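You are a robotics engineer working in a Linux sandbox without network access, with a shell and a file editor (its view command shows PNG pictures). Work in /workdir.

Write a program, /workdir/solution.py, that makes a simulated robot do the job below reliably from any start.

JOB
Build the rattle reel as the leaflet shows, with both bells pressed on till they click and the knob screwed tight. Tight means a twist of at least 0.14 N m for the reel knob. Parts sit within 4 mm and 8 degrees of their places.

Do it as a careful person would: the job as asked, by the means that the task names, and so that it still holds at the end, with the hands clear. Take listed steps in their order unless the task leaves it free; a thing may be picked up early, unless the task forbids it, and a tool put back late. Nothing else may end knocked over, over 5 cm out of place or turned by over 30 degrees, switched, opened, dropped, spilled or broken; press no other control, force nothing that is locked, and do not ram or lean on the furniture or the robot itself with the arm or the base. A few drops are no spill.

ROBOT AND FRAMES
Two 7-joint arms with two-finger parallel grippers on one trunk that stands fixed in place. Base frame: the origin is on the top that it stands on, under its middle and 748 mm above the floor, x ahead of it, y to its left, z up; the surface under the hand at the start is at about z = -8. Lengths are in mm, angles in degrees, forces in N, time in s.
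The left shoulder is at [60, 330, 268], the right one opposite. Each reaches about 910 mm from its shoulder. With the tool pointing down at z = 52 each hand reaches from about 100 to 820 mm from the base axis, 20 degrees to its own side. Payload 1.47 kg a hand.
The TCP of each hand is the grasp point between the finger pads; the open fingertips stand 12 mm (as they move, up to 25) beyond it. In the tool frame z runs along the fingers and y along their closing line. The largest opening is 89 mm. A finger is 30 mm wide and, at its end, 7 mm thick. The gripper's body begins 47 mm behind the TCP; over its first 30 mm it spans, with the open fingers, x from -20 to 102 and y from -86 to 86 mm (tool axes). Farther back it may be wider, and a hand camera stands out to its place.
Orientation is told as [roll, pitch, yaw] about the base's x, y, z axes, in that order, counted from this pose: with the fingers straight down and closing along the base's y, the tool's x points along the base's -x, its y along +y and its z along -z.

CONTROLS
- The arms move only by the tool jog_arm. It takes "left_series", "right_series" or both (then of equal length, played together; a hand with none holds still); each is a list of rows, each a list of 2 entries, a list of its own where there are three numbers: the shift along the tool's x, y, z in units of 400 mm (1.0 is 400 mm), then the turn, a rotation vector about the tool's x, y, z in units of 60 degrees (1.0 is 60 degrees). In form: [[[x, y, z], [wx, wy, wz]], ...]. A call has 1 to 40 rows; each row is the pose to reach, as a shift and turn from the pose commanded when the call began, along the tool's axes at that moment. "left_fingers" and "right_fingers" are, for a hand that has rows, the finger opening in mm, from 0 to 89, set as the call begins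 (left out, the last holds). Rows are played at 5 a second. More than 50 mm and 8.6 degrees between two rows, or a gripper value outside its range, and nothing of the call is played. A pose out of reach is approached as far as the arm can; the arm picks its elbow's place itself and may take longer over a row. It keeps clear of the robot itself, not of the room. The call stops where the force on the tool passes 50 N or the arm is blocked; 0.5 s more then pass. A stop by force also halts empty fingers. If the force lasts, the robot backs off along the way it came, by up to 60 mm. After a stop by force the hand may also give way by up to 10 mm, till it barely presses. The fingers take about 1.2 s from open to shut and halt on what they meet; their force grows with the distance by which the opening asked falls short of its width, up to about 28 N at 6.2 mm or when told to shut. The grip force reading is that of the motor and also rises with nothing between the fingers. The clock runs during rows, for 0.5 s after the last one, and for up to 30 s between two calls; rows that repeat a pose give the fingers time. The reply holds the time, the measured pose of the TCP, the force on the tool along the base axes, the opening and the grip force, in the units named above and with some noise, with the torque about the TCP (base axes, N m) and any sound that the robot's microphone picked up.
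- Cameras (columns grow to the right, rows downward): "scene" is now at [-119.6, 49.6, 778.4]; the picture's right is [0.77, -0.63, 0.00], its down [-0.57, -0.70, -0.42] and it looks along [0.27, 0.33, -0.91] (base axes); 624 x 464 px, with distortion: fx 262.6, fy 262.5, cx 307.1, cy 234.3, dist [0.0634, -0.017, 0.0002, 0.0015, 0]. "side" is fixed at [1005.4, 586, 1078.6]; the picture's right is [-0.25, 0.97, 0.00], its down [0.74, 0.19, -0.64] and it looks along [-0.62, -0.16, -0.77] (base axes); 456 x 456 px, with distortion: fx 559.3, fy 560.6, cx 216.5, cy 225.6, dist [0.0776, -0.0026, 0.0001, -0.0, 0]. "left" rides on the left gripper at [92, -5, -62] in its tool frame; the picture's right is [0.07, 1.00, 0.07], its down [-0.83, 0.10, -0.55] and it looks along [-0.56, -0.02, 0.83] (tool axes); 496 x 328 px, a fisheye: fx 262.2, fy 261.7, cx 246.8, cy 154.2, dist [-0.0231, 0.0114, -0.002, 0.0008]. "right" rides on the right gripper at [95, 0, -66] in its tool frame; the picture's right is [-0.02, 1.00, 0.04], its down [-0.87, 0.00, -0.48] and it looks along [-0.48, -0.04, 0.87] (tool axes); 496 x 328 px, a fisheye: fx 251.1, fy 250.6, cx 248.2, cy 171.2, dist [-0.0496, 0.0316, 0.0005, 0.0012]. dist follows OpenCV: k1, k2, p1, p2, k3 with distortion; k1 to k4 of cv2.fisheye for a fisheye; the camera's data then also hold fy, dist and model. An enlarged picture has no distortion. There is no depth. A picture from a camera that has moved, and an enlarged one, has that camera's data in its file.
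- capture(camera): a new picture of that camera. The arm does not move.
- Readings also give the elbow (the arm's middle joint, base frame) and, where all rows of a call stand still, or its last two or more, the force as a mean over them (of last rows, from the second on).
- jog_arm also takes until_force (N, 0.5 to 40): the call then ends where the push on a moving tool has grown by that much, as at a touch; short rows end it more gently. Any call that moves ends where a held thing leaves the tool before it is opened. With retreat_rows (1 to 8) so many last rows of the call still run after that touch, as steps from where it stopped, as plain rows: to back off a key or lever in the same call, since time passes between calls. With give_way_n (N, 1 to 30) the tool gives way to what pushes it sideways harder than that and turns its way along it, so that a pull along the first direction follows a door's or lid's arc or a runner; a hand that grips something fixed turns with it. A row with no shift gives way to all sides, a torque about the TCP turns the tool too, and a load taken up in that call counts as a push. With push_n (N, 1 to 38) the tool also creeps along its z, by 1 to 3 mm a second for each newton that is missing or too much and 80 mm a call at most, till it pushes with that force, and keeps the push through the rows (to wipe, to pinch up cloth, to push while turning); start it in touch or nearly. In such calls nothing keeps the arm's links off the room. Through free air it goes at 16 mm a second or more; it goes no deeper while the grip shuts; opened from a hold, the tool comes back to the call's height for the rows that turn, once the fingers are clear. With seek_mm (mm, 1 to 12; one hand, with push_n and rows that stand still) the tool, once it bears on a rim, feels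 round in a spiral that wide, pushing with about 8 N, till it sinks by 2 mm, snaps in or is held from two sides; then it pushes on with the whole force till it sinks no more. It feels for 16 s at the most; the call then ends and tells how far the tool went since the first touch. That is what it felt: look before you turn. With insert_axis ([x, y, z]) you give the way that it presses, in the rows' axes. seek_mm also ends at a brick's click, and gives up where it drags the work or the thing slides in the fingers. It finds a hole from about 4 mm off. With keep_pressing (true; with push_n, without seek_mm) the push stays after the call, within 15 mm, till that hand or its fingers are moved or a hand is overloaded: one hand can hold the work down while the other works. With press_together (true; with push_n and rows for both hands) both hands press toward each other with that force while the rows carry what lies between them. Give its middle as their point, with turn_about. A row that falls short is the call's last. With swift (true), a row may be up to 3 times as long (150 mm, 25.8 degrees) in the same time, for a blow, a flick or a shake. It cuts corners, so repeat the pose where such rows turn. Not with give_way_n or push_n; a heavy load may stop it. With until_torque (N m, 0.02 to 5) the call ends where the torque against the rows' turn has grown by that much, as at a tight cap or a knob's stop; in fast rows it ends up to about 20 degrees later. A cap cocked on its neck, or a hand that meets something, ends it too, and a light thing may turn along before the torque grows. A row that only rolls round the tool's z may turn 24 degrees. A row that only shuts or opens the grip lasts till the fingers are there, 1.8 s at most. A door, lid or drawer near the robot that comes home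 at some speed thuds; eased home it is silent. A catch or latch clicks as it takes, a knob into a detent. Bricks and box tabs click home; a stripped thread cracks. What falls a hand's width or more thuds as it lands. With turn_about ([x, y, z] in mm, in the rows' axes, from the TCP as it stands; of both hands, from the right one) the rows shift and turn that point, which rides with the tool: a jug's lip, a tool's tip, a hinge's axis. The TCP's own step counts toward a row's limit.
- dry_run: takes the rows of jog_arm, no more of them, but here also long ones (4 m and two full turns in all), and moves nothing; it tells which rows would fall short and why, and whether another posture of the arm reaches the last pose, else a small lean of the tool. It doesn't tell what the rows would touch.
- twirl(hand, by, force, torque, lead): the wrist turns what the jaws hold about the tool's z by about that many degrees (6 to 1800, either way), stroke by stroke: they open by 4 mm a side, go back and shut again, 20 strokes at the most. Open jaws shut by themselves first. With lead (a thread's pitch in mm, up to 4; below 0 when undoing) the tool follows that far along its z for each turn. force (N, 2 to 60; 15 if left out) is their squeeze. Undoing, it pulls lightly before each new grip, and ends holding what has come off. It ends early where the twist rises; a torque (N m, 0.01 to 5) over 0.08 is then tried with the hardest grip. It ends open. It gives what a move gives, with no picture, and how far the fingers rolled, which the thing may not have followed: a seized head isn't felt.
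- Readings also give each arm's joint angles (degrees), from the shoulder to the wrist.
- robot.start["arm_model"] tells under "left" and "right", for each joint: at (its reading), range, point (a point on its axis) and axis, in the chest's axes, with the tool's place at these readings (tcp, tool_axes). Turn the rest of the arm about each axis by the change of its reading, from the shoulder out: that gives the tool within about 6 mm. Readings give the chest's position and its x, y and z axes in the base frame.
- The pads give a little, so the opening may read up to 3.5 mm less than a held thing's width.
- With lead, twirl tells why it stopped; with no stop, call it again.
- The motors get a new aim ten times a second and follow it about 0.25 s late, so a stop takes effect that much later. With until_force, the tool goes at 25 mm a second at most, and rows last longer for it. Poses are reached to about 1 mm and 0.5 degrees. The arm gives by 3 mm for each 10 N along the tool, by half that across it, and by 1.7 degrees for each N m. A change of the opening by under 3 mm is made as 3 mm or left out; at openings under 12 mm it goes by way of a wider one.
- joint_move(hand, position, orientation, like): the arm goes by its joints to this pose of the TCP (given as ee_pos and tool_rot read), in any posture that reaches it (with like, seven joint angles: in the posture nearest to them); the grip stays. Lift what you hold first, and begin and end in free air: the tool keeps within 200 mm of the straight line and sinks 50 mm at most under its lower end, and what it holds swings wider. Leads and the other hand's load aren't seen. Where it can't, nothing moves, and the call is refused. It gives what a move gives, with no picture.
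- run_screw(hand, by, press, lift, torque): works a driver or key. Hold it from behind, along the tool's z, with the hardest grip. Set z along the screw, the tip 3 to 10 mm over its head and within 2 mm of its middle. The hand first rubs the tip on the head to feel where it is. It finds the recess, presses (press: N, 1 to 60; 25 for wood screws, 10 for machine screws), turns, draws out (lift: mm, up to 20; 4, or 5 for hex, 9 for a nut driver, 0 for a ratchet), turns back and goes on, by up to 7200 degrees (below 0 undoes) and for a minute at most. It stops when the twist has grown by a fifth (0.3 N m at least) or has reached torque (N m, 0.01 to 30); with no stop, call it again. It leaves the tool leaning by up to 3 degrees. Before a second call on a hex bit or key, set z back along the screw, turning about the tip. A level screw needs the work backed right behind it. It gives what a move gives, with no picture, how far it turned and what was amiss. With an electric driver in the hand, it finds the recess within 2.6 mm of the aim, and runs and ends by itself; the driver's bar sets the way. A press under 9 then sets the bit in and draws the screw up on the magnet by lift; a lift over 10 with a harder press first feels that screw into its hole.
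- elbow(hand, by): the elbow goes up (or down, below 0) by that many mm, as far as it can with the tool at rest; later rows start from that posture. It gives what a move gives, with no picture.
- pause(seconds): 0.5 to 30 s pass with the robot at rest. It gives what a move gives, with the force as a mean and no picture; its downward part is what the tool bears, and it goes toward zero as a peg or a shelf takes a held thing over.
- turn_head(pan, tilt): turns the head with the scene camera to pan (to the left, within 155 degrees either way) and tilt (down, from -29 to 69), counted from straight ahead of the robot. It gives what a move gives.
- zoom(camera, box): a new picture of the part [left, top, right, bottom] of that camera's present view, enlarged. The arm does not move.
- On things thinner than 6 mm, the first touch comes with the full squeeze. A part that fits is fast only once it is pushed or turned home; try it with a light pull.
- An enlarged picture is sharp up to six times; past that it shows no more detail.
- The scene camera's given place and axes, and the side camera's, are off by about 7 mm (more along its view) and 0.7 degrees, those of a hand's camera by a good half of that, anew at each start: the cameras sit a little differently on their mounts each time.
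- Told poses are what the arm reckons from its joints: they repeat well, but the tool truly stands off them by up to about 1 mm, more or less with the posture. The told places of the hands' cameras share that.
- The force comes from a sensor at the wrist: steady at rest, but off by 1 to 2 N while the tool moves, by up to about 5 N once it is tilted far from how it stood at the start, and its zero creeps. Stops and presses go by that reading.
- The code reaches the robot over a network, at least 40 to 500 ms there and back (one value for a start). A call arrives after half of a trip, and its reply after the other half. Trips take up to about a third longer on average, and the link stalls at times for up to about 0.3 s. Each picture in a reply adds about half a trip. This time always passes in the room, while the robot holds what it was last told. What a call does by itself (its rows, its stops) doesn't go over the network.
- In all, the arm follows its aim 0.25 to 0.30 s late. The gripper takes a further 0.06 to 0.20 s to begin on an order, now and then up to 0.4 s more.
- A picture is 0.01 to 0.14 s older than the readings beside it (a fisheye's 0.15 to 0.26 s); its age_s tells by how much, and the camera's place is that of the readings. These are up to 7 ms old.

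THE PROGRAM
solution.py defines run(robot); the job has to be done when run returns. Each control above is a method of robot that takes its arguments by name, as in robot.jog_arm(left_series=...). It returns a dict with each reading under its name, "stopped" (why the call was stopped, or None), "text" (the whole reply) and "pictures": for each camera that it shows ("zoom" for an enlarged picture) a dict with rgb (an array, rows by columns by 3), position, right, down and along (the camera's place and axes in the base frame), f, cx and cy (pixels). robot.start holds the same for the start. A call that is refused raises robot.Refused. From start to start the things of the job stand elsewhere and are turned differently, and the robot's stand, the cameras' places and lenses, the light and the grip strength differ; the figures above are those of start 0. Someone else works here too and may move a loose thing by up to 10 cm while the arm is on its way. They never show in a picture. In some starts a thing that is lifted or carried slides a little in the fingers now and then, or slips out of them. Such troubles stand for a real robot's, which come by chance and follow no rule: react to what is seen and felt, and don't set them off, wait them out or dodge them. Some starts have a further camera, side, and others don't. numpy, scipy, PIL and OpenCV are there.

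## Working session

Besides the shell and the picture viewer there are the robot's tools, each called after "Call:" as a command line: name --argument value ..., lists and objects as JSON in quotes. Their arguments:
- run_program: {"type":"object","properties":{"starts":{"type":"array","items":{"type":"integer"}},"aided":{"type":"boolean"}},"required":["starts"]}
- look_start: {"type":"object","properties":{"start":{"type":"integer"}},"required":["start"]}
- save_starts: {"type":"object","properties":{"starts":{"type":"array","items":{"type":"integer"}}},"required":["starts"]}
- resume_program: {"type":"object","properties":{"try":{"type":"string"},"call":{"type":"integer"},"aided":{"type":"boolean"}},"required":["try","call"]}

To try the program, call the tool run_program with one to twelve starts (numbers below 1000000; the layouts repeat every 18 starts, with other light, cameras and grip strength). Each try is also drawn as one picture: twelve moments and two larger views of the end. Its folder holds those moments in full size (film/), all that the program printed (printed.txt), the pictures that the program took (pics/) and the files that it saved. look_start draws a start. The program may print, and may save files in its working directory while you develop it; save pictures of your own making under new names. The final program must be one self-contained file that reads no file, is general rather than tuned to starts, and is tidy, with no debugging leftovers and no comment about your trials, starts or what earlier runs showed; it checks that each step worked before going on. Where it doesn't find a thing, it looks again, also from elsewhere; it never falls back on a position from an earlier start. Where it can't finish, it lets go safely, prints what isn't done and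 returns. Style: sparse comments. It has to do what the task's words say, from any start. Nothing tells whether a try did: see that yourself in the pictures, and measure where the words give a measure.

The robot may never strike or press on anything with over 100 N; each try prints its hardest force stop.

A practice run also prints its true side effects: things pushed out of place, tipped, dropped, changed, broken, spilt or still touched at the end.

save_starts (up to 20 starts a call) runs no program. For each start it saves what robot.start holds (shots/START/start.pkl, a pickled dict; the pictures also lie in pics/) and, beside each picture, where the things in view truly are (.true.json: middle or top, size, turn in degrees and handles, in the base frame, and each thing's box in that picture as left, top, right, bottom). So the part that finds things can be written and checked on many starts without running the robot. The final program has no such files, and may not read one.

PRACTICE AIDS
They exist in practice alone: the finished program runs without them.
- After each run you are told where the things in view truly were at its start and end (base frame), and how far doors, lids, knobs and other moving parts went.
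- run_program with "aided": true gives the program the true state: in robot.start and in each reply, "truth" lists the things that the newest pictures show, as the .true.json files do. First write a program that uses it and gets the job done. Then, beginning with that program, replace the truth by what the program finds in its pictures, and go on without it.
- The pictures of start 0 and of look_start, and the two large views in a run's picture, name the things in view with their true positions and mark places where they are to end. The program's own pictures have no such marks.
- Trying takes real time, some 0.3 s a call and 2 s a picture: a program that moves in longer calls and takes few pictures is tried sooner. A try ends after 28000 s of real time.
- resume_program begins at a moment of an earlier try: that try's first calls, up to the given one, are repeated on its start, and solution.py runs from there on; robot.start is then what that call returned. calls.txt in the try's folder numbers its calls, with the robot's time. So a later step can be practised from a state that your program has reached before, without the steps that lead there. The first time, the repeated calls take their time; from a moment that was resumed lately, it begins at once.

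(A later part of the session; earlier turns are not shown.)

```bash
cd /workdir && sed -n 1,520p solution.py
```

```text
"""Builds the rattle reel: spacer, pegged disc, two bells, four rungs, cover disc, knob."""
import contextlib
import itertools

import cv2
import numpy as np
from scipy.optimize import least_squares
from scipy.sparse.csgraph import dijkstra
from scipy.spatial import Delaunay, cKDTree
from scipy.spatial.transform import Rotation

# ---------------------------------------------------------------- geometry

X, Y, Z = np.eye(3)
DOWN = np.diag([-1.0, 1.0, -1.0])


def norm(v):
    return np.linalg.norm(v, axis=-1)


def unit(v):
    return v / (norm(v)[..., None] + 1e-12)


def turn(rotvec):
    return Rotation.from_rotvec(np.array(rotvec, float), degrees=True).as_matrix()


def rotvec(R):
    return Rotation.from_matrix(R).as_rotvec(degrees=True)


def heading(v):
    return np.degrees(np.arctan2(v[1], v[0]))


def compass(degrees):
    a = np.radians(degrees)
    return np.stack([np.cos(a), np.sin(a), 0 * a], -1)


def wrap(degrees, period=360):
    return (degrees + period / 2) % period - period / 2


def angle(a, b):
    return np.degrees(np.arctan2(norm(np.cross(a, b)), a @ b))


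def swing(a, b):
    """The least turn that takes direction a to direction b."""
    return turn(unit(np.cross(a, b)) * angle(a, b))


def grid(reach, step):
    span = np.arange(-reach, reach + 0.1, step)
    return np.stack(np.meshgrid(span, span, [0]), -1).reshape(-1, 3)


def box_distance(P, centre, half):
    d = abs(P - centre) - half
    return norm(np.maximum(d, 0)) + np.minimum(d.max(-1), 0)


def line_distance(P, a, b):
    along = np.clip((P - a) @ (b - a) / ((b - a) @ (b - a) + 1e-9), 0, 1)
    return norm(P - a - along[..., None] * (b - a))


class Pose:
    def __init__(self, p=(0, 0, 0), R=None):
        self.p = np.array(p, float)
        self.R = np.eye(3) if R is None else np.array(R, float)

    def __matmul__(self, other):
        return Pose(self(other.p), self.R @ other.R)

    def __call__(self, points):
        return np.asarray(points, float) @ self.R.T + self.p

    def __add__(self, shift):
        return Pose(self.p + shift, self.R)

    @property
    def inv(self):
        return Pose(-self.R.T @ self.p, self.R.T)

    @property
    def axis(self):
        return self.R[:, 2]

    @property
    def yaw(self):
        return heading(self.R[:, 0])

    @property
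    def tilt(self):
        return angle(self.axis, Z)

    def turned(self, R, about):
        return Pose(about + R @ (self.p - about), R @ self.R)


def leaning(yaw, lean):
    """Tool axes with the camera toward `yaw` and raised by `lean`; the fingers close level."""
    return turn(Z * (yaw + 180)) @ turn(Y * lean) @ DOWN


def finger_tip(opening):
    """How far the fingertips stand beyond the TCP; the fingers swing on 55 mm links."""
    return np.sqrt(55 ** 2 - (opening / 2 - 9) ** 2) - 30


# ---------------------------------------------------------------- the kit, at full size

class Shape:
    """Turned bodies (x, y, outline as radius and height), flat circles (x, y, z, radius, facing) and a board."""

    def __init__(self, name, bodies, circles=(), board=None, period=None):
        self.name, self.circles, self.board, self.period = name, list(circles), board, period
        self.bodies = [(x, y, np.array(outline, float)) for x, y, outline in bodies]
        self.height = max(o[:, 1].max() for _, _, o in self.bodies)
        self.radius = np.hypot(*board[:2]) if board else self.bodies[0][2][:, 0].max()
        self.middle = Z * (board[2] if board else self.height / 2)

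    def inside(self, P, skin=0.25):
        hit = np.zeros(P.shape[:-1], bool)
        for x, y, o in self.bodies:
            z = o[:, 1] + 1e-4 * np.arange(len(o))
            r = np.minimum(np.interp(P[..., 2] + skin, z, o[:, 0], 0, 0), np.interp(P[..., 2] - skin, z, o[:, 0], 0, 0))
            hit |= np.hypot(P[..., 0] - x, P[..., 1] - y) < r - skin
        if self.board:
            a, b, h = self.board
            hit |= (abs(P - h / 2 * Z) < np.array([a, b, h / 2]) - skin).all(-1)
        return hit

    def distance(self, P):
        gap = box_distance(P, (0, 0, self.board[2] / 2), np.multiply(self.board, (1, 1, 0.5))) if self.board else np.inf
        for x, y, o in self.bodies:
            flat = np.stack([np.hypot(P[..., 0] - x, P[..., 1] - y), P[..., 2]], -1)
            for (r0, z0), (r1, z1) in zip(o, o[1:]):
                gap = np.minimum(gap, box_distance(flat, (0, (z0 + z1) / 2), (max(r0, r1), (z1 - z0) / 2)))
        return gap

    def hull(self, spare=0.0):
        """Points round the board, or else round the main body."""
        if self.board:
            return np.array(list(itertools.product((-1, 1), (-1, 1), (0, 1)))) * np.add(self.board, (spare, spare, 0))
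        ring = compass(np.arange(0, 360, 30))
        return np.vstack([(r + spare) * ring + (z + spare * (2 * z / self.height - 1)) * Z for r, z in self.bodies[0][2]])

    def rests(self, tilt, spot, size):
        """Its poses, every way round, when it lies at this tilt with its middle over the spot."""
        yaws = np.arange(0, 360, 15) if tilt % 180 else np.arange(0, self.period or 1, 400 / self.radius)
        tipped = Pose(R=turn(Y * tilt))
        tipped += -size * (tipped(self.middle) * [1, 1, 0] + Z * tipped(self.hull())[:, 2].min())
        return [Pose(spot, turn(Z * yaw)) @ tipped for yaw in yaws]

    def hides(self, P, eye):
        steps = np.r_[0.8, 1.6, np.arange(2.5, max(2.2 * self.radius, 1.2 * self.height, 110), 2.5)]
        return self.inside(P[:, None] + unit(eye - P)[:, None] * steps[:, None]).any(1)

    def edges(self, eye, density=1.0):
        """Points and tangents of the edges and outlines that show from the eye."""
        points, tangents = [], []

        def ring(centre, r):
            out = compass(np.linspace(0, 360, 4 * max(2, round(3 * density * r ** 0.6)), endpoint=False))
            return centre + r * out, out

        def line(a, b):
            n = int(np.ceil(1.6 * density * norm(b - a) ** 0.65))
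            points.append(a + (b - a) * ((np.arange(n) + 0.5) / n)[:, None])
            tangents.append(np.tile(unit(b - a), (n, 1)))

        for x, y, o in self.bodies:
            foot = np.array([x, y, 0.0])
            e = eye - foot
            step = np.diff(np.vstack([[0, o[0, 1]], o, [0, o[-1, 1]]]), axis=0)
            normals = unit(step[:, ::-1] * [1, -1])
            for i, (r, z) in enumerate(o):
                P, out = ring(foot + z * Z, r)
                below, above = (((eye - P) * (n[0] * out + n[1] * Z)).sum(1) > 0 for n in normals[i:i + 2])
                keep = below | above if normals[i] @ normals[i + 1] < 0.66 else below ^ above
                points.append(P[keep])
                tangents.append(np.cross(Z, out[keep]))
                nr, nz = normals[i + 1]
                if nr > 0.01 and abs(c := (r - nz * (e[2] - z) / nr) / (norm(e[:2]) + 1e-9)) < 1:
                    for side in (-1, 1):
                        out = compass(heading(e) + side * np.degrees(np.arccos(c)))
                        line(foot + r * out + z * Z, foot + o[i + 1, 0] * out + o[i + 1, 1] * Z)
        for x, y, z, r, facing in self.circles:
            if (eye[2] - z) * facing > 0:
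                P, out = ring(np.array([x, y, z]), r)
                points.append(P)
                tangents.append(np.cross(Z, out))
        if self.board:
            corners = np.array([[1, 1, 1], [-1, 1, 1], [-1, -1, 1], [1, -1, 1]]) * np.array(self.board, float)
            for a, b in zip(corners, np.roll(corners, 1, 0)):
                line(a, b)
        P, T = np.vstack(points), np.vstack(tangents)
        shown = ~self.hides(P, eye)
        return P[shown], T[shown]


def joined(pieces, size):
    """One shape from upright (shape, pose) pieces."""
    bodies, circles = [], []
    for shape, pose in pieces:
        pose = Pose(pose.p / size, turn(Z * pose.yaw))
        bodies += [(*pose([x, y, 0])[:2], outline + [0, pose.p[2]]) for x, y, outline in shape.bodies]
        circles += [(*pose(c[:3]), *c[3:]) for c in shape.circles]
    return Shape('reel', bodies, circles)


def around(radius, degrees):
    return [tuple(radius * compass(a)[:2]) for a in degrees]


PEGS, STUDS = around(40, (0, 90, 180, 270)), around(33.3, (45, 225))
DISC = [(53, 0), (54, 1), (54, 9), (53.2, 9.6), (13, 10)]
SCREWS = [(x, y, 18, 4.25, 1) for x in (-70, 70) for y in (-45, 45)]

PLATE = Shape('wall plate', [(0, 0, [(4, 18), (4, 124.3), (3, 126.2)])], SCREWS + [(0, 0, 18, 20, 1)],
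              board=(84.6, 59.6, 16.6), period=180)
SPACER = Shape('spacer', [(0, 0, [(13, 0), (13, 14)])], [(0, 0, 14, 4.6, 1), (0, 0, 0, 4.6, -1)])
PEGGED = Shape('pegged disc', [(0, 0, DISC + [(13, 30)])]
               + [(x, y, [(4, 10), (4, 17.2), (2, 20)]) for x, y in PEGS]
               + [(x, y, [(3, 10), (3, 14.2), (1.8, 15.9)]) for x, y in STUDS],
               [(0, 0, 30, 4.6, 1), (0, 0, 0, 4.6, -1)], period=180)
BELL = Shape('bell', [(0, 0, [(8, 0), (8, 7.8), (9.9, 9.7), (10.5, 10.9), (10.5, 20), (9.6, 21.8), (4.1, 26.6)])],
             [(0, 0, 0, 3.5, -1)])
RUNG = Shape('rung', [(0, 0, [(9.5, 0), (9.5, 50), (4.6, 50), (4.6, 57.1), (2.1, 60.6)])], [(0, 0, 0, 4.6, -1)])
COVER = Shape('cover disc', [(0, 0, DISC + [(13, 26)])],
              [(0, 0, 26, 4.6, 1), (0, 0, 0, 4.6, -1)] + [(x, y, z, 5.2, s) for x, y in PEGS for z, s in ((10, 1), (0, -1))],
              period=90)
KNOB = Shape('knob', [(0, 0, [(9.5, 0), (9.5, 9), (15.9, 9), (15.9, 19.6)])])

DISCS = (PEGGED, COVER)
KIT = {PLATE: 1, SPACER: 1, PEGGED: 1, BELL: 2, RUNG: 4, COVER: 1, KNOB: 1}
SEAT = {SPACER: 18, PEGGED: 32, BELL: 42, RUNG: 42, COVER: 92, KNOB: 119}
DECK = {PLATE: 18, PEGGED: 10, RUNG: 60, COVER: 10}
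WIDTH = {PLATE: 8, SPACER: 26, PEGGED: 26, BELL: 21, RUNG: 19, COVER: 26, KNOB: 32}
WAIST = {SPACER: 7, PEGGED: 22, BELL: 13.5, RUNG: 22, COVER: 20, KNOB: 14}


# ---------------------------------------------------------------- fitting shapes to pictures

OPPONENT = np.array([[0.33, 0.33, 0.33], [1.0, -1.0, 0.0], [0.4, 0.4, -0.8]], np.float32)


def sample(image, uv):
    flat = np.clip(uv.reshape(-1, 2), -9, 9999).astype(np.float32)
    padded = np.vstack([flat, np.zeros((1024 - len(flat) % 1024, 2), np.float32)]).reshape(-1, 1024, 2)
    out = cv2.remap(image, padded, None, cv2.INTER_LINEAR)
    return out.reshape((-1,) + image.shape[2:])[:len(flat)].reshape(uv.shape[:-1] + image.shape[2:])


def blur(image, sigma):
    return cv2.GaussianBlur(image, (0, 0), sigma)


class View:
    """A pinhole picture; `open` marks the pixels that the robot doesn't cover."""

    def __init__(self, picture, camera, tool=None):
        self.rgb = np.asarray(picture['rgb'], np.float32)
        self.camera, self.tool = camera, tool
        self.f, self.centre = picture['f'], np.array([picture['cx'], picture['cy']])
        self.colour = blur(self.rgb @ OPPONENT.T, 0.8)
        self.open = np.zeros(self.rgb.shape[:2], np.float32)
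        self.open[3:-3, 3:-3] = 1
        self.grains = {}

    def project(self, P):
        q = self.camera.inv(P)
        return q[..., :2] / np.maximum(q[..., 2:], 1) * self.f + self.centre

    def pixels_per_mm(self, point):
        return self.f / max(self.camera.inv(point)[2], 1)

    def paint(self, mask, corners, value):
        if self.camera.inv(corners)[:, 2].min() > 10:
            cv2.fillConvexPoly(mask, cv2.convexHull(np.int32(self.project(corners).round())), value)

    def cover(self, corners):
        self.paint(self.open, corners, 0)

    def shows(self, points):
        return (sample(self.open, self.project(points)) > 0.99).mean()

    def patches(self, image, shape, pose, size):
        """The image's pixels within the shape's outline, and those round it."""
        marks = np.zeros(self.open.shape, np.uint8)
        for spare, mark in ((14, 2), (5, 0), (-2, 1)):
            self.paint(marks, pose(shape.hull(spare) * size), mark)
        x, y, w, h = cv2.boundingRect(marks)
        window = np.s_[y:y + h, x:x + w]
        return [image[window][(marks[window] == mark) & (self.open[window] > 0)] for mark in (1, 2)]

    def grain(self, sigma):
        """Edge strength (0 to 1) times the cosine and sine of twice the edge's direction."""
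        if sigma not in self.grains:
            colour = blur(self.colour, sigma / 2)
            gx, gy = (cv2.Sobel(colour, -1, *d) * sigma / 8 / np.sqrt(colour[..., :1] + 15) for d in ((1, 0), (0, 1)))
            xx, yy, xy = (gx * gx).sum(2), (gy * gy).sum(2), (gx * gy).sum(2)
            self.grains[sigma] = blur(np.dstack([xx - yy, 2 * xy]) * (self.open / (xx + yy + 0.3 ** 2))[..., None], sigma / 2)
        return self.grains[sigma]

    def search(self, shape, poses, size, reach, others=(), step=1.5):
        """Slides the shape in each pose up to `reach` mm over the table; (score, pose) pairs, the best first."""
        shifts = grid(reach, step)
        grain = self.grain(max(1, round(step * self.pixels_per_mm(poses[0].p) * 0.8)))
        found = []
        for pose in poses:
            P, _, n = self.outline(shape, pose, size, 0.5, others)
            wanted = np.c_[n[:, 0] ** 2 - n[:, 1] ** 2, 2 * n[:, 0] * n[:, 1]]
            score = np.einsum('spk,pk->s', sample(grain, self.project(pose(P * size) + shifts[:, None])), wanted)
            found.append((score.max() / (len(P) + 5), pose + shifts[score.argmax()]))
        return sorted(found, key=lambda f: -f[0])

    def aslant(self, disc, spot, size, reach, others=()):
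        """The best fit of a disc that is propped on something near the spot."""
        bare, slack = Shape(disc.name, disc.bodies[:1], disc.circles[:1]), [3, 3, 3, 6, 6, 8]
        poses = [pose for tilt in (7, 14, 21, 28, 35) for pose in bare.rests(tilt, spot, size)]
        tries = self.search(bare, poses, size, reach, step=2)[:6]
        pose = max((Fit(bare, self, at, size, slack, 4, others=others) for _, at in tries), key=lambda fit: fit.score).pose
        _, pose = self.search(disc, [pose @ Pose(R=turn(Z * yaw)) for yaw in range(0, disc.period, 4)], size, 0)[0]
        return Fit(disc, self, pose, size, slack, others=others)

    def best_quarter(self, shape, pose, size, others=()):
        """Of the pose and its quarter turns, the one that accounts for the most edges."""
        poses = [pose @ Pose(R=turn(Z * yaw)) for yaw in range(0, shape.period or 360, 90)]
        evidence = [(Fit(shape, self, at, size, [0] * 6, 1, others=others).support - 0.2).sum() for at in poses]
        evidence[0] += 4
        return poses[np.argmax(evidence)]

    def outline(self, shape, pose, size, density=1.0, others=()):
        """Edge points in the shape's frame, their pixels and their normals in the picture."""
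        P, T = shape.edges(pose.inv(self.camera.p) / size, density)
        for other, at in others:
            shown = ~other.hides(at.inv(pose(P * size)) / size, at.inv(self.camera.p) / size)
            P, T = P[shown], T[shown]
        uv = self.project(pose(P * size))
        along = unit(self.project(pose((P + 0.1 * T) * size)) - uv)
        _, apart = np.unique((uv * density / self.pixels_per_mm(pose.p)).round() @ [1, 1e4], return_index=True)
        return P[apart], uv[apart], along[apart, ::-1] * [1, -1]

    def match(self, shape, pose, size, reach, others=()):
        """For each edge point the likeliest edge of the picture within `reach` pixels, and its weight."""
        P, uv, n = self.outline(shape, pose, size, others=others)
        keep = sample(self.open, uv) > 0.99
        P, uv, n = P[keep], uv[keep], n[keep]
        offsets = np.arange(-np.ceil(reach) - 2, np.ceil(reach) + 2.1, 0.5)
        across = uv[:, None] + n[:, None] * offsets[:, None]
        side = (n[:, ::-1] * [1, -1])[:, None]
        strips = [sample(self.colour, across + k * side) for k in (-1.5, 0, 1.5)]
        mean = sum(strips) / 3
        slope = norm(mean[:, 2:] - mean[:, :-2])
        skew = norm(strips[2] - strips[0])[:, 2:-2] / 3
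        left, mid, right = slope[:, :-2], slope[:, 1:-1], slope[:, 2:]
        peak = (mid >= left) & (mid > right) & (skew < 0.55 * mid) & (sample(self.open, across[:, 2:-2]) > 0.99)
        contrast = mid / np.sqrt(mean[:, 2:-2, 0] + 15)
        strength = peak * contrast ** 2 / (contrast ** 2 + 0.3 ** 2)
        where = offsets[2:-2] + 0.25 * (right - left) / np.maximum(2 * mid - left - right, 1e-6) * peak
        best = np.arange(len(P)), (strength * np.exp(-1.2 * (where / reach) ** 2)).argmax(1)
        return P, uv + n * where[best][:, None], n, strength[best]


class Fit:
    """Moves a shape onto its edges. `slack` is how far it may shift (mm) and turn (degrees) along `axes`."""

    def __init__(self, shape, view, pose, size, slack, reach=2.0, axes=np.eye(3), others=(), growth=0.0):
        slack = np.r_[slack, growth]
        middle = pose(shape.middle * size)

        def moved(x):
            x = x * slack
            return pose.turned(turn(axes @ x[3:6]), middle) + axes @ x[:3], size + x[6]

        def misses(x):
            at, grown = moved(x)
            return ((view.project(at(P * grown)) - uv) * normals).sum(1)

        x = np.zeros(7)
        scale = view.pixels_per_mm(middle)
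        last = max(2.0, 0.5 * scale)
        for span in np.geomspace(max(1.25 * last, reach * scale), last, 5):
            P, uv, normals, strength = view.match(shape, *moved(x), span, others)
            r = misses(x)
            J = np.stack([(misses(x + 1e-3 * e) - r) / 1e-3 for e in np.eye(7)], 1)
            for _ in range(4):
                w = strength / (1 + (r / (0.35 * span)) ** 2) ** 2 / (0.6 * span) ** 2
                step = -np.linalg.solve(J.T @ (J * w[:, None]) + np.eye(7), J.T @ (w * r) + x)
                x, r = x + step, r + J @ step
        self.shape, self.points, (self.pose, self.size) = shape, P, moved(x)
        self.support = strength * np.exp(-(r / (0.75 * last)) ** 2)
        self.score = self.support.sum() / (len(r) + 10)


# ---------------------------------------------------------------- finding things on the table

MAP_CORNER, MAP_SIZE = np.array([-100, 900]), (900, 1800)
FLAT = [3, 3, 0, 0, 0, 8]


def round_kernel(radius):
    return cv2.getStructuringElement(cv2.MORPH_ELLIPSE, (2 * radius + 1,) * 2)


def peaks(image, apart, least, most):
    rows, columns = np.nonzero((image > least) & (image == cv2.dilate(image, np.ones((apart, apart)))))
    return np.c_[columns, rows][np.argsort(-image[rows, columns])[:most]]


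def looks_like(shape, view, pose, size, glint=0.3):
    """Whether the colours within the shape's outline, and those round it, suit it."""
    paint, ground = view.patches(view.rgb, shape, pose, size)
    if min(len(paint), len(ground)) < 20:
        return False
    (r, g, b), (wood, *_) = np.median(paint, 0) + 8, np.median(ground, 0) + 8
    if shape in (SPACER, KNOB):
        return r < 0.65 * wood and 0.85 * g < r < 1.7 * g and b > 0.5 * r
    if shape is RUNG:
        return r < 0.7 * wood and g > 0.8 * r and g * g > 1.15 * r * b
    if shape is BELL:
        return r > g > 1.8 * b and np.ptp(np.percentile(np.log(paint[:, 1] + 20), [8, 92])) > glint
    if shape is PEGGED:
        return r > 1.35 * g
    return shape is PLATE or 0.9 * g < r < 1.65 * g and g > 1.25 * b


def paleness(rgb):
    rgb = cv2.medianBlur(np.uint8(rgb), 5) + np.float32(10)
    return rgb[..., 2] / rgb[..., :2].max(2)


def leaflet_points(across, up):
    """Points of a leaflet's face, given from the middle of its foot; it leans back by 30 degrees."""
    across, up = (a.ravel() for a in np.meshgrid(across, up))
    return np.c_[across, 0.5 * up, 0.866 * up]


def find_leaflets(view, table):
    """The poses of the standing leaflets: printed, colourless faces with table in front of them."""
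    pale, blue = paleness(view.rgb), cv2.medianBlur(view.rgb[..., 2], 5) + 10
    wood = view.project(grid(150, 20) + 300 * X)
    paper = np.minimum((pale - np.median(sample(pale, wood)) - 0.1) / 0.1, (pale - 0.55) / 0.1)
    paper = np.minimum(paper, (blue / np.percentile(blue, 88) - 0.5) / 0.1).clip(-1, 1) * view.open
    face = leaflet_points(np.linspace(-195, 195, 9), np.linspace(12, 280, 6))
    rim = np.vstack([leaflet_points(np.linspace(-195, 195, 12), [-16]), leaflet_points([-228, 228], np.linspace(12, 280, 6))])
    points = np.vstack([face, rim])
    weights = np.r_[np.where(face[:, 2] < 20, 2.0, 1.0), [-1.5] * len(rim)]
    weights /= abs(weights).sum()
    shifts = np.mgrid[0:1000:25, -1000:1001:25, 0:1].reshape(3, -1).T + table * Z
    leaflets = []
    for _ in range(2):
        best = (0, Pose())
        coarse = (5, [leaflets[0].yaw] if leaflets else range(-200, 21, 8), shifts)
        for sigma, yaws, moves in [coarse] + [(1 + k, np.arange(-5, 6) * k, grid(30 * k, 5 * k)) for k in (1.2, 0.4)]:
            soft, begin, tries = blur(paper, sigma), best[1], []
            for yaw in yaws:
                pose = begin @ Pose(R=turn(Z * yaw))
                score = sample(soft, view.project(pose(points) + moves[:, None])) @ weights
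                tries.append((score.max(), pose + moves[score.argmax()]))
            best = max(tries, key=lambda t: t[0])
        if best[0] > 0.2:
            leaflets.append(best[1])
            view.paint(paper, best[1](leaflet_points([-260, 260], [-40, 350])), -1)
    return leaflets


class Overhead(View):
    """Pictures from one place, redrawn as if taken straight down, at a pixel to each mm of the table."""

    def __init__(self, views, table):
        eye = views[0].camera.p
        self.table, camera = table, Pose(eye, np.diag([1, -1, -1]))
        lens = dict(f=eye[2] - table, cx=eye[0] - MAP_CORNER[0], cy=MAP_CORNER[1] - eye[1])
        rays = camera.R @ np.array([[1, 0, -lens['cx']], [0, 1, -lens['cy']], [0, 0, lens['f']]])
        rgb, shown = np.zeros(MAP_SIZE[::-1] + (3,), np.float32), np.zeros(MAP_SIZE[::-1], np.float32)
        columns, rows = np.meshgrid(*map(np.arange, MAP_SIZE), sparse=True)
        for v in views:
            H = np.array([[v.f, 0, v.centre[0]], [0, v.f, v.centre[1]], [0, 0, 1]]) @ v.camera.R.T @ rays
            frame = blur(np.pad(np.ones_like(v.open[8:-8, 8:-8]), 8), 3)
            part, share, free = (cv2.warpPerspective(a, H, MAP_SIZE, flags=cv2.INTER_LINEAR | cv2.WARP_INVERSE_MAP)
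                                 for a in (v.rgb, frame, v.open))
            share *= H[2, 0] * columns + H[2, 1] * rows + H[2, 2] > 0
            rgb += share[..., None] * (part - rgb)
            shown += share * (free - shown)
        super().__init__(dict(lens, rgb=rgb), camera)
        self.open *= shown > 0.8
        tone = np.log(cv2.medianBlur(np.uint8(rgb), 5) + np.float32(25))
        self.busy = cv2.morphologyEx(tone, cv2.MORPH_GRADIENT, round_kernel(2)).max(2)

    def spot(self, uv, height=0.0):
        """The place on the table under what shows at this pixel from this height."""
        ray = self.camera.R @ np.r_[uv - self.centre, self.f]
        return self.camera.p + ray * (1 - height / self.f) - height * Z

    def rings(self, radius, height, most):
        radius *= self.f / (self.f - height)
        x, y = np.meshgrid(*[np.arange(-int(radius) - 6, int(radius) + 7)] * 2)
        band = np.exp(-((np.hypot(x, y) - radius) / (1 + 0.03 * radius)) ** 2 + 2j * np.arctan2(y, x))
        band /= abs(band).sum()
        score = sum(cv2.filter2D(self.grain(2)[..., i], -1, k) for i, k in enumerate((band.real, band.imag)))
        return peaks(score, 41, 0.25, most)

    def specks(self):
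        """Small dark or glinting things with calm table round them."""
        tone = np.log(cv2.pyrDown(self.rgb[..., :2]) + 25)
        free = cv2.pyrDown(self.open)
        dark = cv2.morphologyEx(tone, cv2.MORPH_BLACKHAT, round_kernel(12)).max(2) * free
        ring = np.float32(round_kernel(22) - np.pad(round_kernel(15), 7))
        unrest, seen = (cv2.filter2D(a, -1, ring) for a in (cv2.pyrDown(np.float32(self.busy > 0.15)) * free, free))
        score = blur(dark, 3) * (free > 0.99) * (blur(cv2.pyrDown(self.busy), 5) > 0.1)
        return [2 * uv for uv in peaks(score, 17, 0.18, 300) if unrest[uv[1], uv[0]] < 0.3 * seen[uv[1], uv[0]]]

    def merit(self, fit):
```

```bash
cd /workdir && sed -n 520,1000p solution.py
```

```text
    def merit(self, fit):
        """A bell mirrors the table, so less of its outline shows; it is told by its glints on a calm ground."""
        doubt = 0.1 * (1 - self.shows(fit.pose(fit.shape.hull() * fit.size)))
        if fit.shape is not BELL:
            return fit.score - doubt - 0.11 * (fit.pose.tilt > 45)
        within, around = (np.r_[busy, 0.1] for busy in self.patches(self.busy, BELL, fit.pose, fit.size))
        return 0.42 + 0.3 * fit.score - doubt + 0.12 * np.log((np.median(within) + 0.01) / (np.percentile(around, 88) + 0.01))

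    def identify(self, kinds, uv, size, growth):
        """The best fit among these (shape, tilt) for the thing at this pixel, if there is any."""
        fits = []
        for shape, tilt in kinds:
            spot = self.spot(uv, 10 if tilt or shape in DISCS else shape.middle[2])
            sizes = size + growth * np.array([-1, 0, 1]) if growth and shape.period else [size]
            tries = [(*self.search(shape, shape.rests(tilt, spot, s), s, 4.5 if shape.period else 4 + shape.height / 4)[0], s)
                     for s in sizes]
            score, pose, grown = max(tries, key=lambda t: t[0])
            if score > (0.12 if shape in DISCS else 0.2) and looks_like(shape, self, pose, grown):
                fits.append(Fit(shape, self, pose, grown, FLAT, growth=growth / 2))
                if shape in DISCS and fits[-1].score < 0.52 and not growth:
                    fits.append(self.aslant(shape, spot, size, 12))
        return max(fits, key=self.merit, default=None)

    def parts(self, kinds, size, growth):
        """All things of these kinds. Each is covered once it is found."""
        found, small = [], (SPACER, KNOB, RUNG, BELL)

        def nearest(point):
            return min((norm((point - p.pose(p.shape.middle))[:2]) for p in found), default=np.inf)

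        for shapes, clues in (([PLATE], lambda: self.rings(20 * size, 17, 6)), (DISCS, lambda: self.rings(53.5 * size, 10, 6)),
                              (small, self.specks), (small, lambda: [uv for uv in self.specks() if nearest(self.spot(uv)) < 70])):
            wanted = [kind for kind in kinds if kind[0] in shapes]
            for uv in clues() if wanted else ():
                fit = self.open[uv[1], uv[0]] and self.identify(wanted, uv, size, growth)
                if fit and self.merit(fit) > 0.52 and nearest(fit.pose(fit.shape.middle)) > 18:
                    found.append(Part(fit.shape, fit.pose, min(self.merit(fit), 0.9)))
                    self.cover(fit.pose(np.vstack([fit.shape.hull(4), Z * (fit.shape.height + 8)]) * fit.size))
        return found

    def clutter(self):
        """Sharp edges of things that haven't the colour of wood."""
        pale = paleness(self.rgb)
        calm = (self.busy < 0.1) & (self.open > 0)
        wood = np.percentile(pale[calm], 35) if calm.any() else 0.4
        return (self.busy > 0.4) & (pale > max(wood + 0.15, 0.55))


# ---------------------------------------------------------------- what stands about

# How high other things on the table are taken to be: as a rule, and where the hand has to come down beside them by feel.
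CLUTTER_HEIGHT, RIM_HEIGHT = 70, 30


class Part:
    def __init__(self, shape, pose, merit=1.0):
        self.shape, self.pose, self.merit = shape, pose, merit
        self.fitted, self.astray, self.fast, self.mute = False, False, shape not in (BELL, COVER, KNOB), 0


class Room:
    """The table's height and the kit's size are first guesses until the plate has been measured."""

    def __init__(self, pan):
        self.table, self.size, self.pan = -5.0, 0.98, pan
        self.parts, self.leaflets, self.feet = [], [], []
        self.clutter, self.clutter_height = None, CLUTTER_HEIGHT

    def width(self, shape, hold):
        return (WIDTH[shape] if abs(hold.R[2, 1]) < 0.7 else shape.height) * self.size

    def spot(self, point):
        return np.r_[point[:2], self.table]

    def floors(self, point, spare=0):
        """The heights of the table and of what stands on it under the point."""
        heights = [self.table]
        for part in self.parts:
            x, y, _ = abs(part.pose.inv(point)) / self.size
            beyond = max(x - PLATE.board[0], y - PLATE.board[1]) if part.shape is PLATE else np.hypot(x, y) - PEGGED.radius
            if part.fitted and part.shape in DECK and beyond < spare:
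                heights.append(part.pose.p[2] + DECK[part.shape] * self.size)
        return [z for i, z in enumerate(heights) if all(abs(z - other) > 3 for other in heights[:i])]

    def foot(self, part):
        return part.pose(part.shape.hull() * self.size)[:, 2].min()

    def middle(self, part):
        return part.pose(part.shape.middle * self.size)

    def mast_distance(self, P):
        P = P @ turn(Z * self.pan)
        foot = box_distance(np.stack([norm(P[..., :2]), P[..., 2]], -1), (0, 0), (56, 75))
        bracket = box_distance(P, (-19, 0, 90), (93, 27, 18))
        return np.minimum(np.minimum(foot, bracket), line_distance(P, 100 * Z, 760 * Z - 130 * X) - 28)

    def distances(self, P, skip=()):
        """From the points to each thing on the table in turn."""
        yield self.mast_distance(P)
        yield np.min([box_distance(P, foot, half) for foot in self.feet for half in ((76, 70, 16), (73, 64, 95))], 0)
        for leaflet in self.leaflets:
            Q = leaflet.inv(P)
            yield np.maximum(box_distance(Q, (0, 102, 0), (222, 104, 280)), Q @ [0, -0.87, 0.5] - 6)
        for part in self.parts:
            if part not in skip:
                gap = norm(P - part.pose.p) - np.hypot(part.shape.radius, part.shape.height)
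                near = gap < 60
                gap[near] = part.shape.distance(part.pose.inv(P[near]) / self.size) * self.size
                yield gap
        if self.clutter:
            gap = P[..., 2] - self.table - self.clutter_height
            near = gap < 60
            gap[near] = np.maximum(gap[near], self.clutter.query(P[near][:, :2])[0] - 3)
            yield gap


# ---------------------------------------------------------------- the arms

# Balls that fill the upright right arm (the left is its mirror image): link, place from the shoulder, radius.
ARM_BALLS = np.array(
    [(0, 0, 0, -235, 56), (0, 0, 0, -180, 56), (0, 0, 0, -120, 58), (1, 0, 0, -60, 54), (1, 0, -5, 0, 56),
     (2, 0, 90, 0, 54), (2, 0, 92, 60, 50), (2, 0, 80, 112, 52), (2, 0, 20, 115, 54), (2, 0, 0, 170, 48),
     (3, 18, 0, 235, 50), (3, 52, 5, 293, 54), (4, 52, -70, 293, 48), (4, 20, -72, 335, 46),
     (4, -20, -50, 370, 48), (4, -25, 0, 385, 48), (4, -25, 0, 435, 45), (5, -25, -8, 480, 44), (5, -25, -40, 530, 42),
     (5, -25, -50, 582, 42), (5, -25, -42, 635, 48), (6, -25, 0, 635, 45), (6, -20, 35, 630, 42), (6, -65, 5, 640, 44),
     (6, -101, 0, 624, 46), (6, -101, 0, 675, 44), (7, -101, 0, 720, 46)], float)


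def gripper_balls(opening):
    """Balls (x, y, z, radius) that fill the gripper and its camera, in the tool's frame."""
    tip, y = finger_tip(opening), opening / 2
    knuckle = np.array([0, 55 + 0.28 * opening, -40 - 0.28 * opening, 9])
    half = [(x, y + 3.5, tip - d, 3.5) for x in np.linspace(-12.5, 12.5, 5) for d in (3.5, 10, 18, 27, 36)]
    half += [(x, y + 9, tip - d, 4.5) for x in (-5, 5) for d in (14, 23, 32)]
    half += [(x, *(a * np.array([y + 11, tip - 46]) + (1 - a) * np.array([26, -50])), 9) for x in (-8, 8) for a in (1, 0.5)]
    half += [a * knuckle + (1 - a) * np.array([0, y + 16, tip - 50, 9]) for a in (0.33, 0.66, 1)]
    half += [(x, side, -55, 8) for x in (-17, 0, 17) for side in (5, 15, 30, 45)]
    half += [(0, 27, -75, 28), (0, 22, -105, 32), (0, 12, -135, 38), (0, 0, -75, 28)]
    half += [(x, 11, z, 8) for x in (-51, -38) for z in (-88, -102, -116)]
    half += [(90, 4, -83, 17), (68, 0, -101, 9), (50, 0, -113, 9)]
    half = np.array(half, float)
    return np.vstack([half, half * [1, -1, 1, 1]])


class Kinematics:
    def __init__(self, model, chest):
        self.axes, self.points = unit(np.array(model['axis']) @ chest.R.T), chest(model['point'])
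        self.low, self.high = np.array(model['range']).T
        R, t = (a[0] for a in self.links(-np.array([model['at']])))
        self.tool = Pose(t[7], R[7]) @ chest @ Pose(model['tcp'], turn(rotvec(np.array(model['tool_axes']).T)))
        self.axes = np.einsum('jab,jb->ja', R[:7], self.axes)
        self.points = np.einsum('jab,jb->ja', R[:7], self.points) + t[:7]
        self.shoulder = self.points[0]

    def links(self, q):
        """For each row of joint angles, how each link has moved from the upright arm."""
        R, t = np.tile(np.eye(3), (len(q), 8, 1, 1)), np.zeros((len(q), 8, 3))
        for j, (axis, point) in enumerate(zip(self.axes, self.points)):
            K, a = np.cross(np.eye(3), axis), np.radians(q[:, j])[:, None, None]
            R[:, j + 1] = R[:, j] @ (np.eye(3) + np.sin(a) * K + (1 - np.cos(a)) * (K @ K))
            t[:, j + 1] = t[:, j] + (R[:, j] - R[:, j + 1]) @ point
        return R, t

    def pose(self, q):
        R, t = self.links(np.array([q], float))
        return Pose(t[0, 7], R[0, 7]) @ self.tool

    def balls(self, q, tool_balls):
        R, t = self.links(q)
        link = np.r_[ARM_BALLS[:, 0], [7] * len(tool_balls)].astype(int)
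        upright = np.vstack([ARM_BALLS[:, 1:4] * [1, self.axes[0, 2], 1] + self.shoulder, self.tool(tool_balls[:, :3])])
        return np.einsum('nkab,kb->nka', R[:, link], upright) + t[:, link], np.r_[ARM_BALLS[:, 4], tool_balls[:, 3]]

    def facing(self, bearing, lean=-15, bend=125):
        """The plain elbow-up posture toward a bearing, tool down."""
        return np.array([bearing * self.axes[0, 2], lean, 0, bend, 0, 180 - lean - bend, 0])

    def margin(self, q):
        return np.minimum(q - self.low, self.high - q)

    def solve(self, poses, seeds):
        """Joint angles near each seed for its pose, and whether they reach it."""
        p, aim = np.array([a.p for a in poses]), np.array([a.R for a in poses])
        q = np.array(seeds, float)
        low, high = self.low + 4, self.high - 4
        for step in range(28):
            R, t = self.links(q)
            tcp = R[:, 7] @ self.tool.p + t[:, 7]
            have = R[:, 7] @ self.tool.R
            M = have.transpose(0, 2, 1) @ aim
            roll = np.degrees(np.arctan2(M[:, 1, 0] - M[:, 0, 1], M[:, 0, 0] + M[:, 1, 1]))
            error = np.hstack([(p - tcp) / 300, np.cross(have[:, :, 2], aim[:, :, 2])])
            if step == 27 or abs(error).max() < 3e-4:
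                break
            axes = np.einsum('njab,jb->nja', R[:, :6], self.axes[:6])
            points = np.einsum('njab,jb->nja', R[:, :6], self.points[:6]) + t[:, :6]
            z = have[:, None, :, 2]
            J = np.concatenate([np.cross(axes, tcp[:, None] - points) / 300, axes - (axes * z).sum(2, keepdims=True) * z], 2)
            for _ in range(2):
                dq = np.degrees(np.linalg.solve(J @ J.transpose(0, 2, 1) + 2e-3 * np.eye(6), J @ error[..., None]))[..., 0]
                J = J * ~((q[:, :6] <= low[:6]) & (dq < 0) | (q[:, :6] >= high[:6]) & (dq > 0))[..., None]
            q[:, :6] = np.clip(q[:, :6] + dq / np.maximum(1, abs(dq).max(1, keepdims=True) / 25), low[:6], high[:6])
        q[:, 6] = wrap(q[:, 6] + roll * (self.axes[6] @ self.tool.axis))
        return q, (norm(error) < 4e-3) & (M[:, 2, 2] > 0) & (self.margin(q)[:, 6] > 4)


# ---------------------------------------------------------------- moving a hand

# Departures from the plain posture: the elbow swung aside.
ELBOWS = np.array([[0, 0, 0, 0, 0, 0, 0], [40, 0, -45, 0, 0, 0, 0], [-40, 0, 45, 0, 0, 0, 0]])
PARKED = np.array([-140.0, 12, 55, 55, -8, 130, 0])
PACE = np.array([1, 1, 1, 1, 1.5, 1.5, 3])


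class Trouble(Exception):
    """A step didn't work out."""


class NoWay(Trouble):
    """The arm can't get there."""


class Stuck(Trouble):
    """All known ways have been tried."""


class Slipped(Trouble):
    """The fingers don't hold the part."""


def camera_pose(picture):
    return Pose(picture['position'], turn(rotvec(np.array([picture[k] for k in ('right', 'down', 'along')]).T)))


class Rig:
    """The robot and its newest readings."""

    def __init__(self, robot):
        self.robot, self.state, self.clicks = robot, dict(robot.start), 0
        self.room = Room(self.state['head pan, tilt'][0])
        self.hands = left, right = Hand(self, 'left'), Hand(self, 'right')
        left.other, right.other = right, left
        self.room.feet = [hand.arm.shoulder * [1, 1, 0] for hand in self.hands]

    def call(self, name, **arguments):
        try:
            reply = getattr(self.robot, name)(**arguments)
        except self.robot.Refused as refusal:
            raise Trouble(f'{name} was refused: {refusal}') from refusal
        self.state.update(reply)
        self.clicks += any(sound in str(reply.get('heard')) for sound in ('snap', 'click'))
        return reply

    def send(self, options):
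        """Takes the handier arm to the best of its options (costs and postures); returns the hand and which it was."""
        offers = [(cost + hand.effort(q), q, hand) for hand in self.hands for cost, q in [options(hand)]]
        for cost, q, hand in sorted(offers, key=lambda offer: offer[0].min()):
            if (which := hand.visit(cost, q)) is not None:
                return hand, which
        raise NoWay('neither hand gets there')

    def mask(self, view, spare):
        """Covers the arms and the mast in a picture."""
        pole = np.linspace(100 * Z, 480 * Z - 75 * X, 20)
        mast = np.vstack([[0, 0, 25, 56], np.linspace([-95, 0, 90, 32], [58, 0, 90, 32], 8), np.c_[pole, [24] * 20]])
        balls = [(mast[:, :3] @ turn(Z * self.room.pan).T, mast[:, 3])]
        for hand in self.hands:
            (P,), r = hand.arm.balls(hand.joints[None], hand.balls(hand.opening))
            far = norm(P - view.camera.p) > (200 if norm(hand.pose.p - view.camera.p) < 150 else 0)
            balls.append((P[far], r[far]))
            view.cover(hand.arm.shoulder * [1, 1, 0] + (110 + spare) * compass(np.arange(45, 360, 90)))
        for P, r in balls:
            for p, radius in zip(P, r):
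                ray = p - view.camera.p
                rim = compass(np.arange(0, 360, 30)) @ swing(Z, ray).T
                view.cover(p + (1.05 * radius + spare * (0.4 + norm(ray) / 2000)) * rim)


class Hand:
    def __init__(self, rig, side):
        self.rig, self.room, self.side, self.other = rig, rig.room, side, None
        chest = Pose(rig.state['chest position'], np.array(rig.state['chest axes']).T)
        self.arm = Kinematics(rig.state['arm_model'][side], chest)
        self.lens = rig.state['pictures'][side]
        self.camera = self.pose.inv @ camera_pose(self.lens)
        self.mount, self.calibrated = Pose(), False
        self.aim, self.shut = self.pose, False
        self.load, self.grip, self.shown = None, None, None
        self.shunned, self.reluctance = [], 0
        self.tare()

    def read(self, name):
        return np.array(self.rig.state[f'{self.side}_{name}'], float)

    @property
    def pose(self):
        return Pose(self.read('ee_pos'), Rotation.from_euler('xyz', self.read('tool_rot'), degrees=True).as_matrix() @ DOWN)

    @property
    def joints(self):
        return self.read('joint angles')

    @property
    def opening(self):
        return float(self.read('opening'))

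    @property
    def parked(self):
        return abs(self.joints - PARKED)[:6].max() < 15

    @property
    def force(self):
        return self.read('wrist_force') - self.idle[0]

    @property
    def push(self):
        return self.force[2]

    @property
    def twist(self):
        return (self.read('torque') - self.idle[1])[2]

    def tare(self):
        self.idle, self.lag = (self.read('wrist_force'), self.read('torque')), self.aim.p - self.pose.p

    def jog(self, poses, fingers=None, **options):
        """Plays the poses; tells whether it got to the last."""
        rows = [self.aim.inv @ pose for pose in poses]
        options[f'{self.side}_series'] = [[(row.p / 400).tolist(), (rotvec(row.R) / 60).tolist()] for row in rows]
        if fingers is not None:
            options[f'{self.side}_fingers'], self.shut = float(fingers), fingers == 0
        reply = self.rig.call('jog_arm', **options)
        miss = poses[-1].inv @ self.pose
        arrived = not reply['stopped'] and max(norm(miss.p), norm(rotvec(miss.R))) < 3 + norm(self.read('wrist_force'))
        self.aim = poses[-1] if arrived and 'push_n' not in options else self.pose
        brushed = 'leant on' in reply['text']
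        self.shunned += [self.joints] * 2 * brushed
        self.check_load()
        return arrived and not brushed

    def check_load(self):
        if self.load and abs(self.opening + 0.8 - self.room.width(self.load.shape, self.grip.inv)) > 3:
            part, self.load = self.load, None
            part.pose, part.astray = Pose(self.room.spot((self.pose @ self.grip).p)), True
            raise Slipped(f'the {part.shape.name} is not in the fingers')

    def line(self, goal, step=20, **options):
        """Goes straight to the goal, easing in and out; tells whether it got there."""
        shift, spin = goal.p - self.aim.p, rotvec(goal.R @ self.aim.R.T)
        rows = int(min(39, 1 + np.pi / 2 * max(norm(shift) / step, norm(spin) / 8)))
        shares = (1 - np.cos(np.pi * np.r_[1:rows + 1, rows] / rows)) / 2
        return self.jog([Pose(self.aim.p + a * shift, turn(a * spin) @ self.aim.R) for a in shares], **options)

    def shift(self, by, step=20, **options):
        return self.line(self.aim + by, step, **options)

    def settle(self, goal, within=0.35):
        for _ in range(4):
            miss = goal.p - self.pose.p
            if norm(miss * [1, 1, 0.6]) < within:
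                break
            if norm(miss) > 6:
                raise Trouble('the arm fell short')
            self.shift(0.85 * miss)

    def bear(self, force, spot):
        """The shift that brings the tool nearer to pushing down with this force, right over the spot."""
        return 0.8 * (spot - self.pose.p) * [1, 1, 0] - Z * np.clip((force - self.push) / 3, -3, 2)

    def relax(self):
        """Stops pushing, and stays where it is."""
        self.line(Pose(self.pose.p + self.lag, self.aim.R), 3)

    def lower(self, goal, within=0.5):
        """Goes straight down on the goal; tells whether the way was free."""
        self.line(goal + Z * (self.aim.p[2] - goal.p[2]))
        if not self.line(goal + 2 * Z, 7, until_force=5):
            return False
        self.settle(goal, within)
        self.tare()
        return True

    def roll_room(self, way):
        """How far the wrist can roll clockwise (1) or back (-1)."""
        steps, sign = np.arange(0, 360, 10), way * np.sign(self.arm.axes[6] @ self.arm.tool.axis)
        q = self.joints + np.outer(sign * steps, np.eye(7)[6])
        cost = self.crowding(q, gripper_balls(self.opening), [p for p in self.room.parts if p.fitted], passing=True)
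        return steps[max(0, np.argmin(np.isfinite(cost) & (sign * q[:, 6] < self.arm.high[6] - 15)) - 1)]

    def fingers(self, opening):
        self.jog([self.aim], opening)

    def balls(self, opening):
        balls = gripper_balls(opening)
        if self.load:
            hull = self.grip(self.load.shape.hull() * self.room.size)
            balls = np.vstack([balls, np.c_[hull, np.full(len(hull), 2.0)]])
        return balls

    def crowding(self, q, tool_balls, skip=(), passing=False):
        """How near each posture comes to things: 0 is clear of all, inf is touching. In passing it may start too near."""
        P, r = self.arm.balls(q, tool_balls)
        base, wrist = slice(0, 10), np.r_[19:len(ARM_BALLS), len(ARM_BALLS) + np.flatnonzero(tool_balls[:, 3] > 8)]
        own = (norm(P[:, wrist, None] - P[:, None, base]) - r[wrist, None] - r[base]).min((1, 2))
        P, r = P[:, 5:], r[5:]
        other, other_r = self.other.arm.balls(PARKED[None], np.zeros((0, 4)))
        gap, nearest = cKDTree(other[0]).query(P)
        least, ample = np.where(r > 39, 8, r / 8), np.maximum(8 + r, 35 * passing)
        near = [(1 - (d - r - least) / ample).max(1)
                for d in itertools.chain([gap - other_r[nearest] - 10], self.room.distances(P, (*skip, self.load)))]
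        above = (P[..., 2] - r - least * (r > 5)).min(1) - self.room.table
        near = np.maximum(np.array(near + [1 - (own - 10) / 40, 1 - 2 * above]), 0)
        return np.where((near > np.maximum(1, passing * near[:, :1] + 0.01)).any(0), np.inf, (near ** 2).sum(0))

    def strain(self, q):
        stops = np.maximum(0, 1 - self.arm.margin(q) / [25, 15, 25, 15, 25, 15, 35]) ** 2
        straight = np.maximum(0, 1 - abs(q[:, [3, 5]] - [22, 0]) / [20, 25]) ** 2
        return 4 * stops.sum(1) + 4 * straight.sum(1) + 0.3 * ((q[:, [2, 4]] / 60) ** 2).sum(1)

    def appraise(self, tracks, opening, skip=()):
        """For each track (a few tool poses in a row) its cost, and the best posture to begin it in."""
        seeds = np.array([self.arm.facing(heading(t[0](-200 * Z) - self.arm.shoulder)) for t in tracks])
        q, first = (seeds[:, None] + ELBOWS).reshape(-1, 7), None
        cost = np.zeros(len(q))
        for stage in zip(*tracks):
            live = np.flatnonzero(cost < np.inf)
            if len(live):
                new, reached = self.arm.solve([stage[i // len(ELBOWS)] for i in live], q[live])
                reached &= first is None or abs(new - q[live]).max(1) < 60
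                q[live], cost[live[~reached]] = new, np.inf
                live = live[reached]
            if len(live):
                here = self.strain(q[live]) + 3 * self.crowding(q[live], gripper_balls(opening), skip)
                cost[live] += here / len(tracks[0]) ** 0.5
            first = q.copy() if first is None else first
        best = np.arange(len(tracks)) * len(ELBOWS) + cost.reshape(len(tracks), -1).argmin(1)
        return cost[best], first[best]

    def effort(self, q, start=None):
        """The small cost of getting to these postures."""
        way = (abs(q - (self.joints if start is None else start)) / PACE).max(-1)
        spite = 4 * sum((abs(q - bad) / PACE).max(-1) < 15 for bad in self.shunned) ** 2
        return way / 150 + spite + (start is None) * (0.5 * self.parked + (not self.calibrated) * (1 + self.reluctance))

    def leg_cost(self, a, b):
        span = (abs(b - a) / PACE).max()
        near = self.crowding(np.linspace(a, b, int(span / 2) + 3), self.balls(self.opening), passing=True)
        return 1 + span / 50 + 2 * near[1:-1].sum()

    def travel(self, goal):
        """Goes by the joints to a posture, through higher ones where things are in the way."""
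        ends = np.array([self.joints, goal])
        if goal is PARKED:
            ends[1, 6] = ends[0, 6]
        else:
            self.other.park()
        if abs(ends[0] - ends[1]).max() < 0.3:
            return
        raised, reached = self.arm.solve([self.arm.pose(q) + h * Z for h in (60, 130, 250) for q in ends], np.tile(ends, (3, 1)))
        plain = np.linspace(*ends, 4) * [1, 0, 0, 0, 0, 0, 1] + self.arm.facing(0, -25, 115)
        stops = np.vstack([ends, raised[reached], plain])
        cost = 1 + (abs(stops[:, None] - stops) / PACE).max(2) / 50
        known, here, balks = set(), 0, 0
        while here != 1:
            total, before = dijkstra(cost, indices=1, return_predecessors=True)
            if total[here] == np.inf or balks > 3:
                self.shunned.append(goal)
                raise NoWay('no free way for the arm')
            route = [here]
            while route[-1] != 1:
                route.append(before[route[-1]])
            new = {tuple(sorted(leg)) for leg in zip(route, route[1:])} - known
            known |= new
            for i, j in new:
                cost[i, j] = cost[j, i] = self.leg_cost(stops[i], stops[j])
            if not new:
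                try:
                    self.joint_move(self.joints, stops[route[1]])
                    here = route[1]
                except Trouble:
                    cost[here, route[1]] = cost[route[1], here] = np.inf
```

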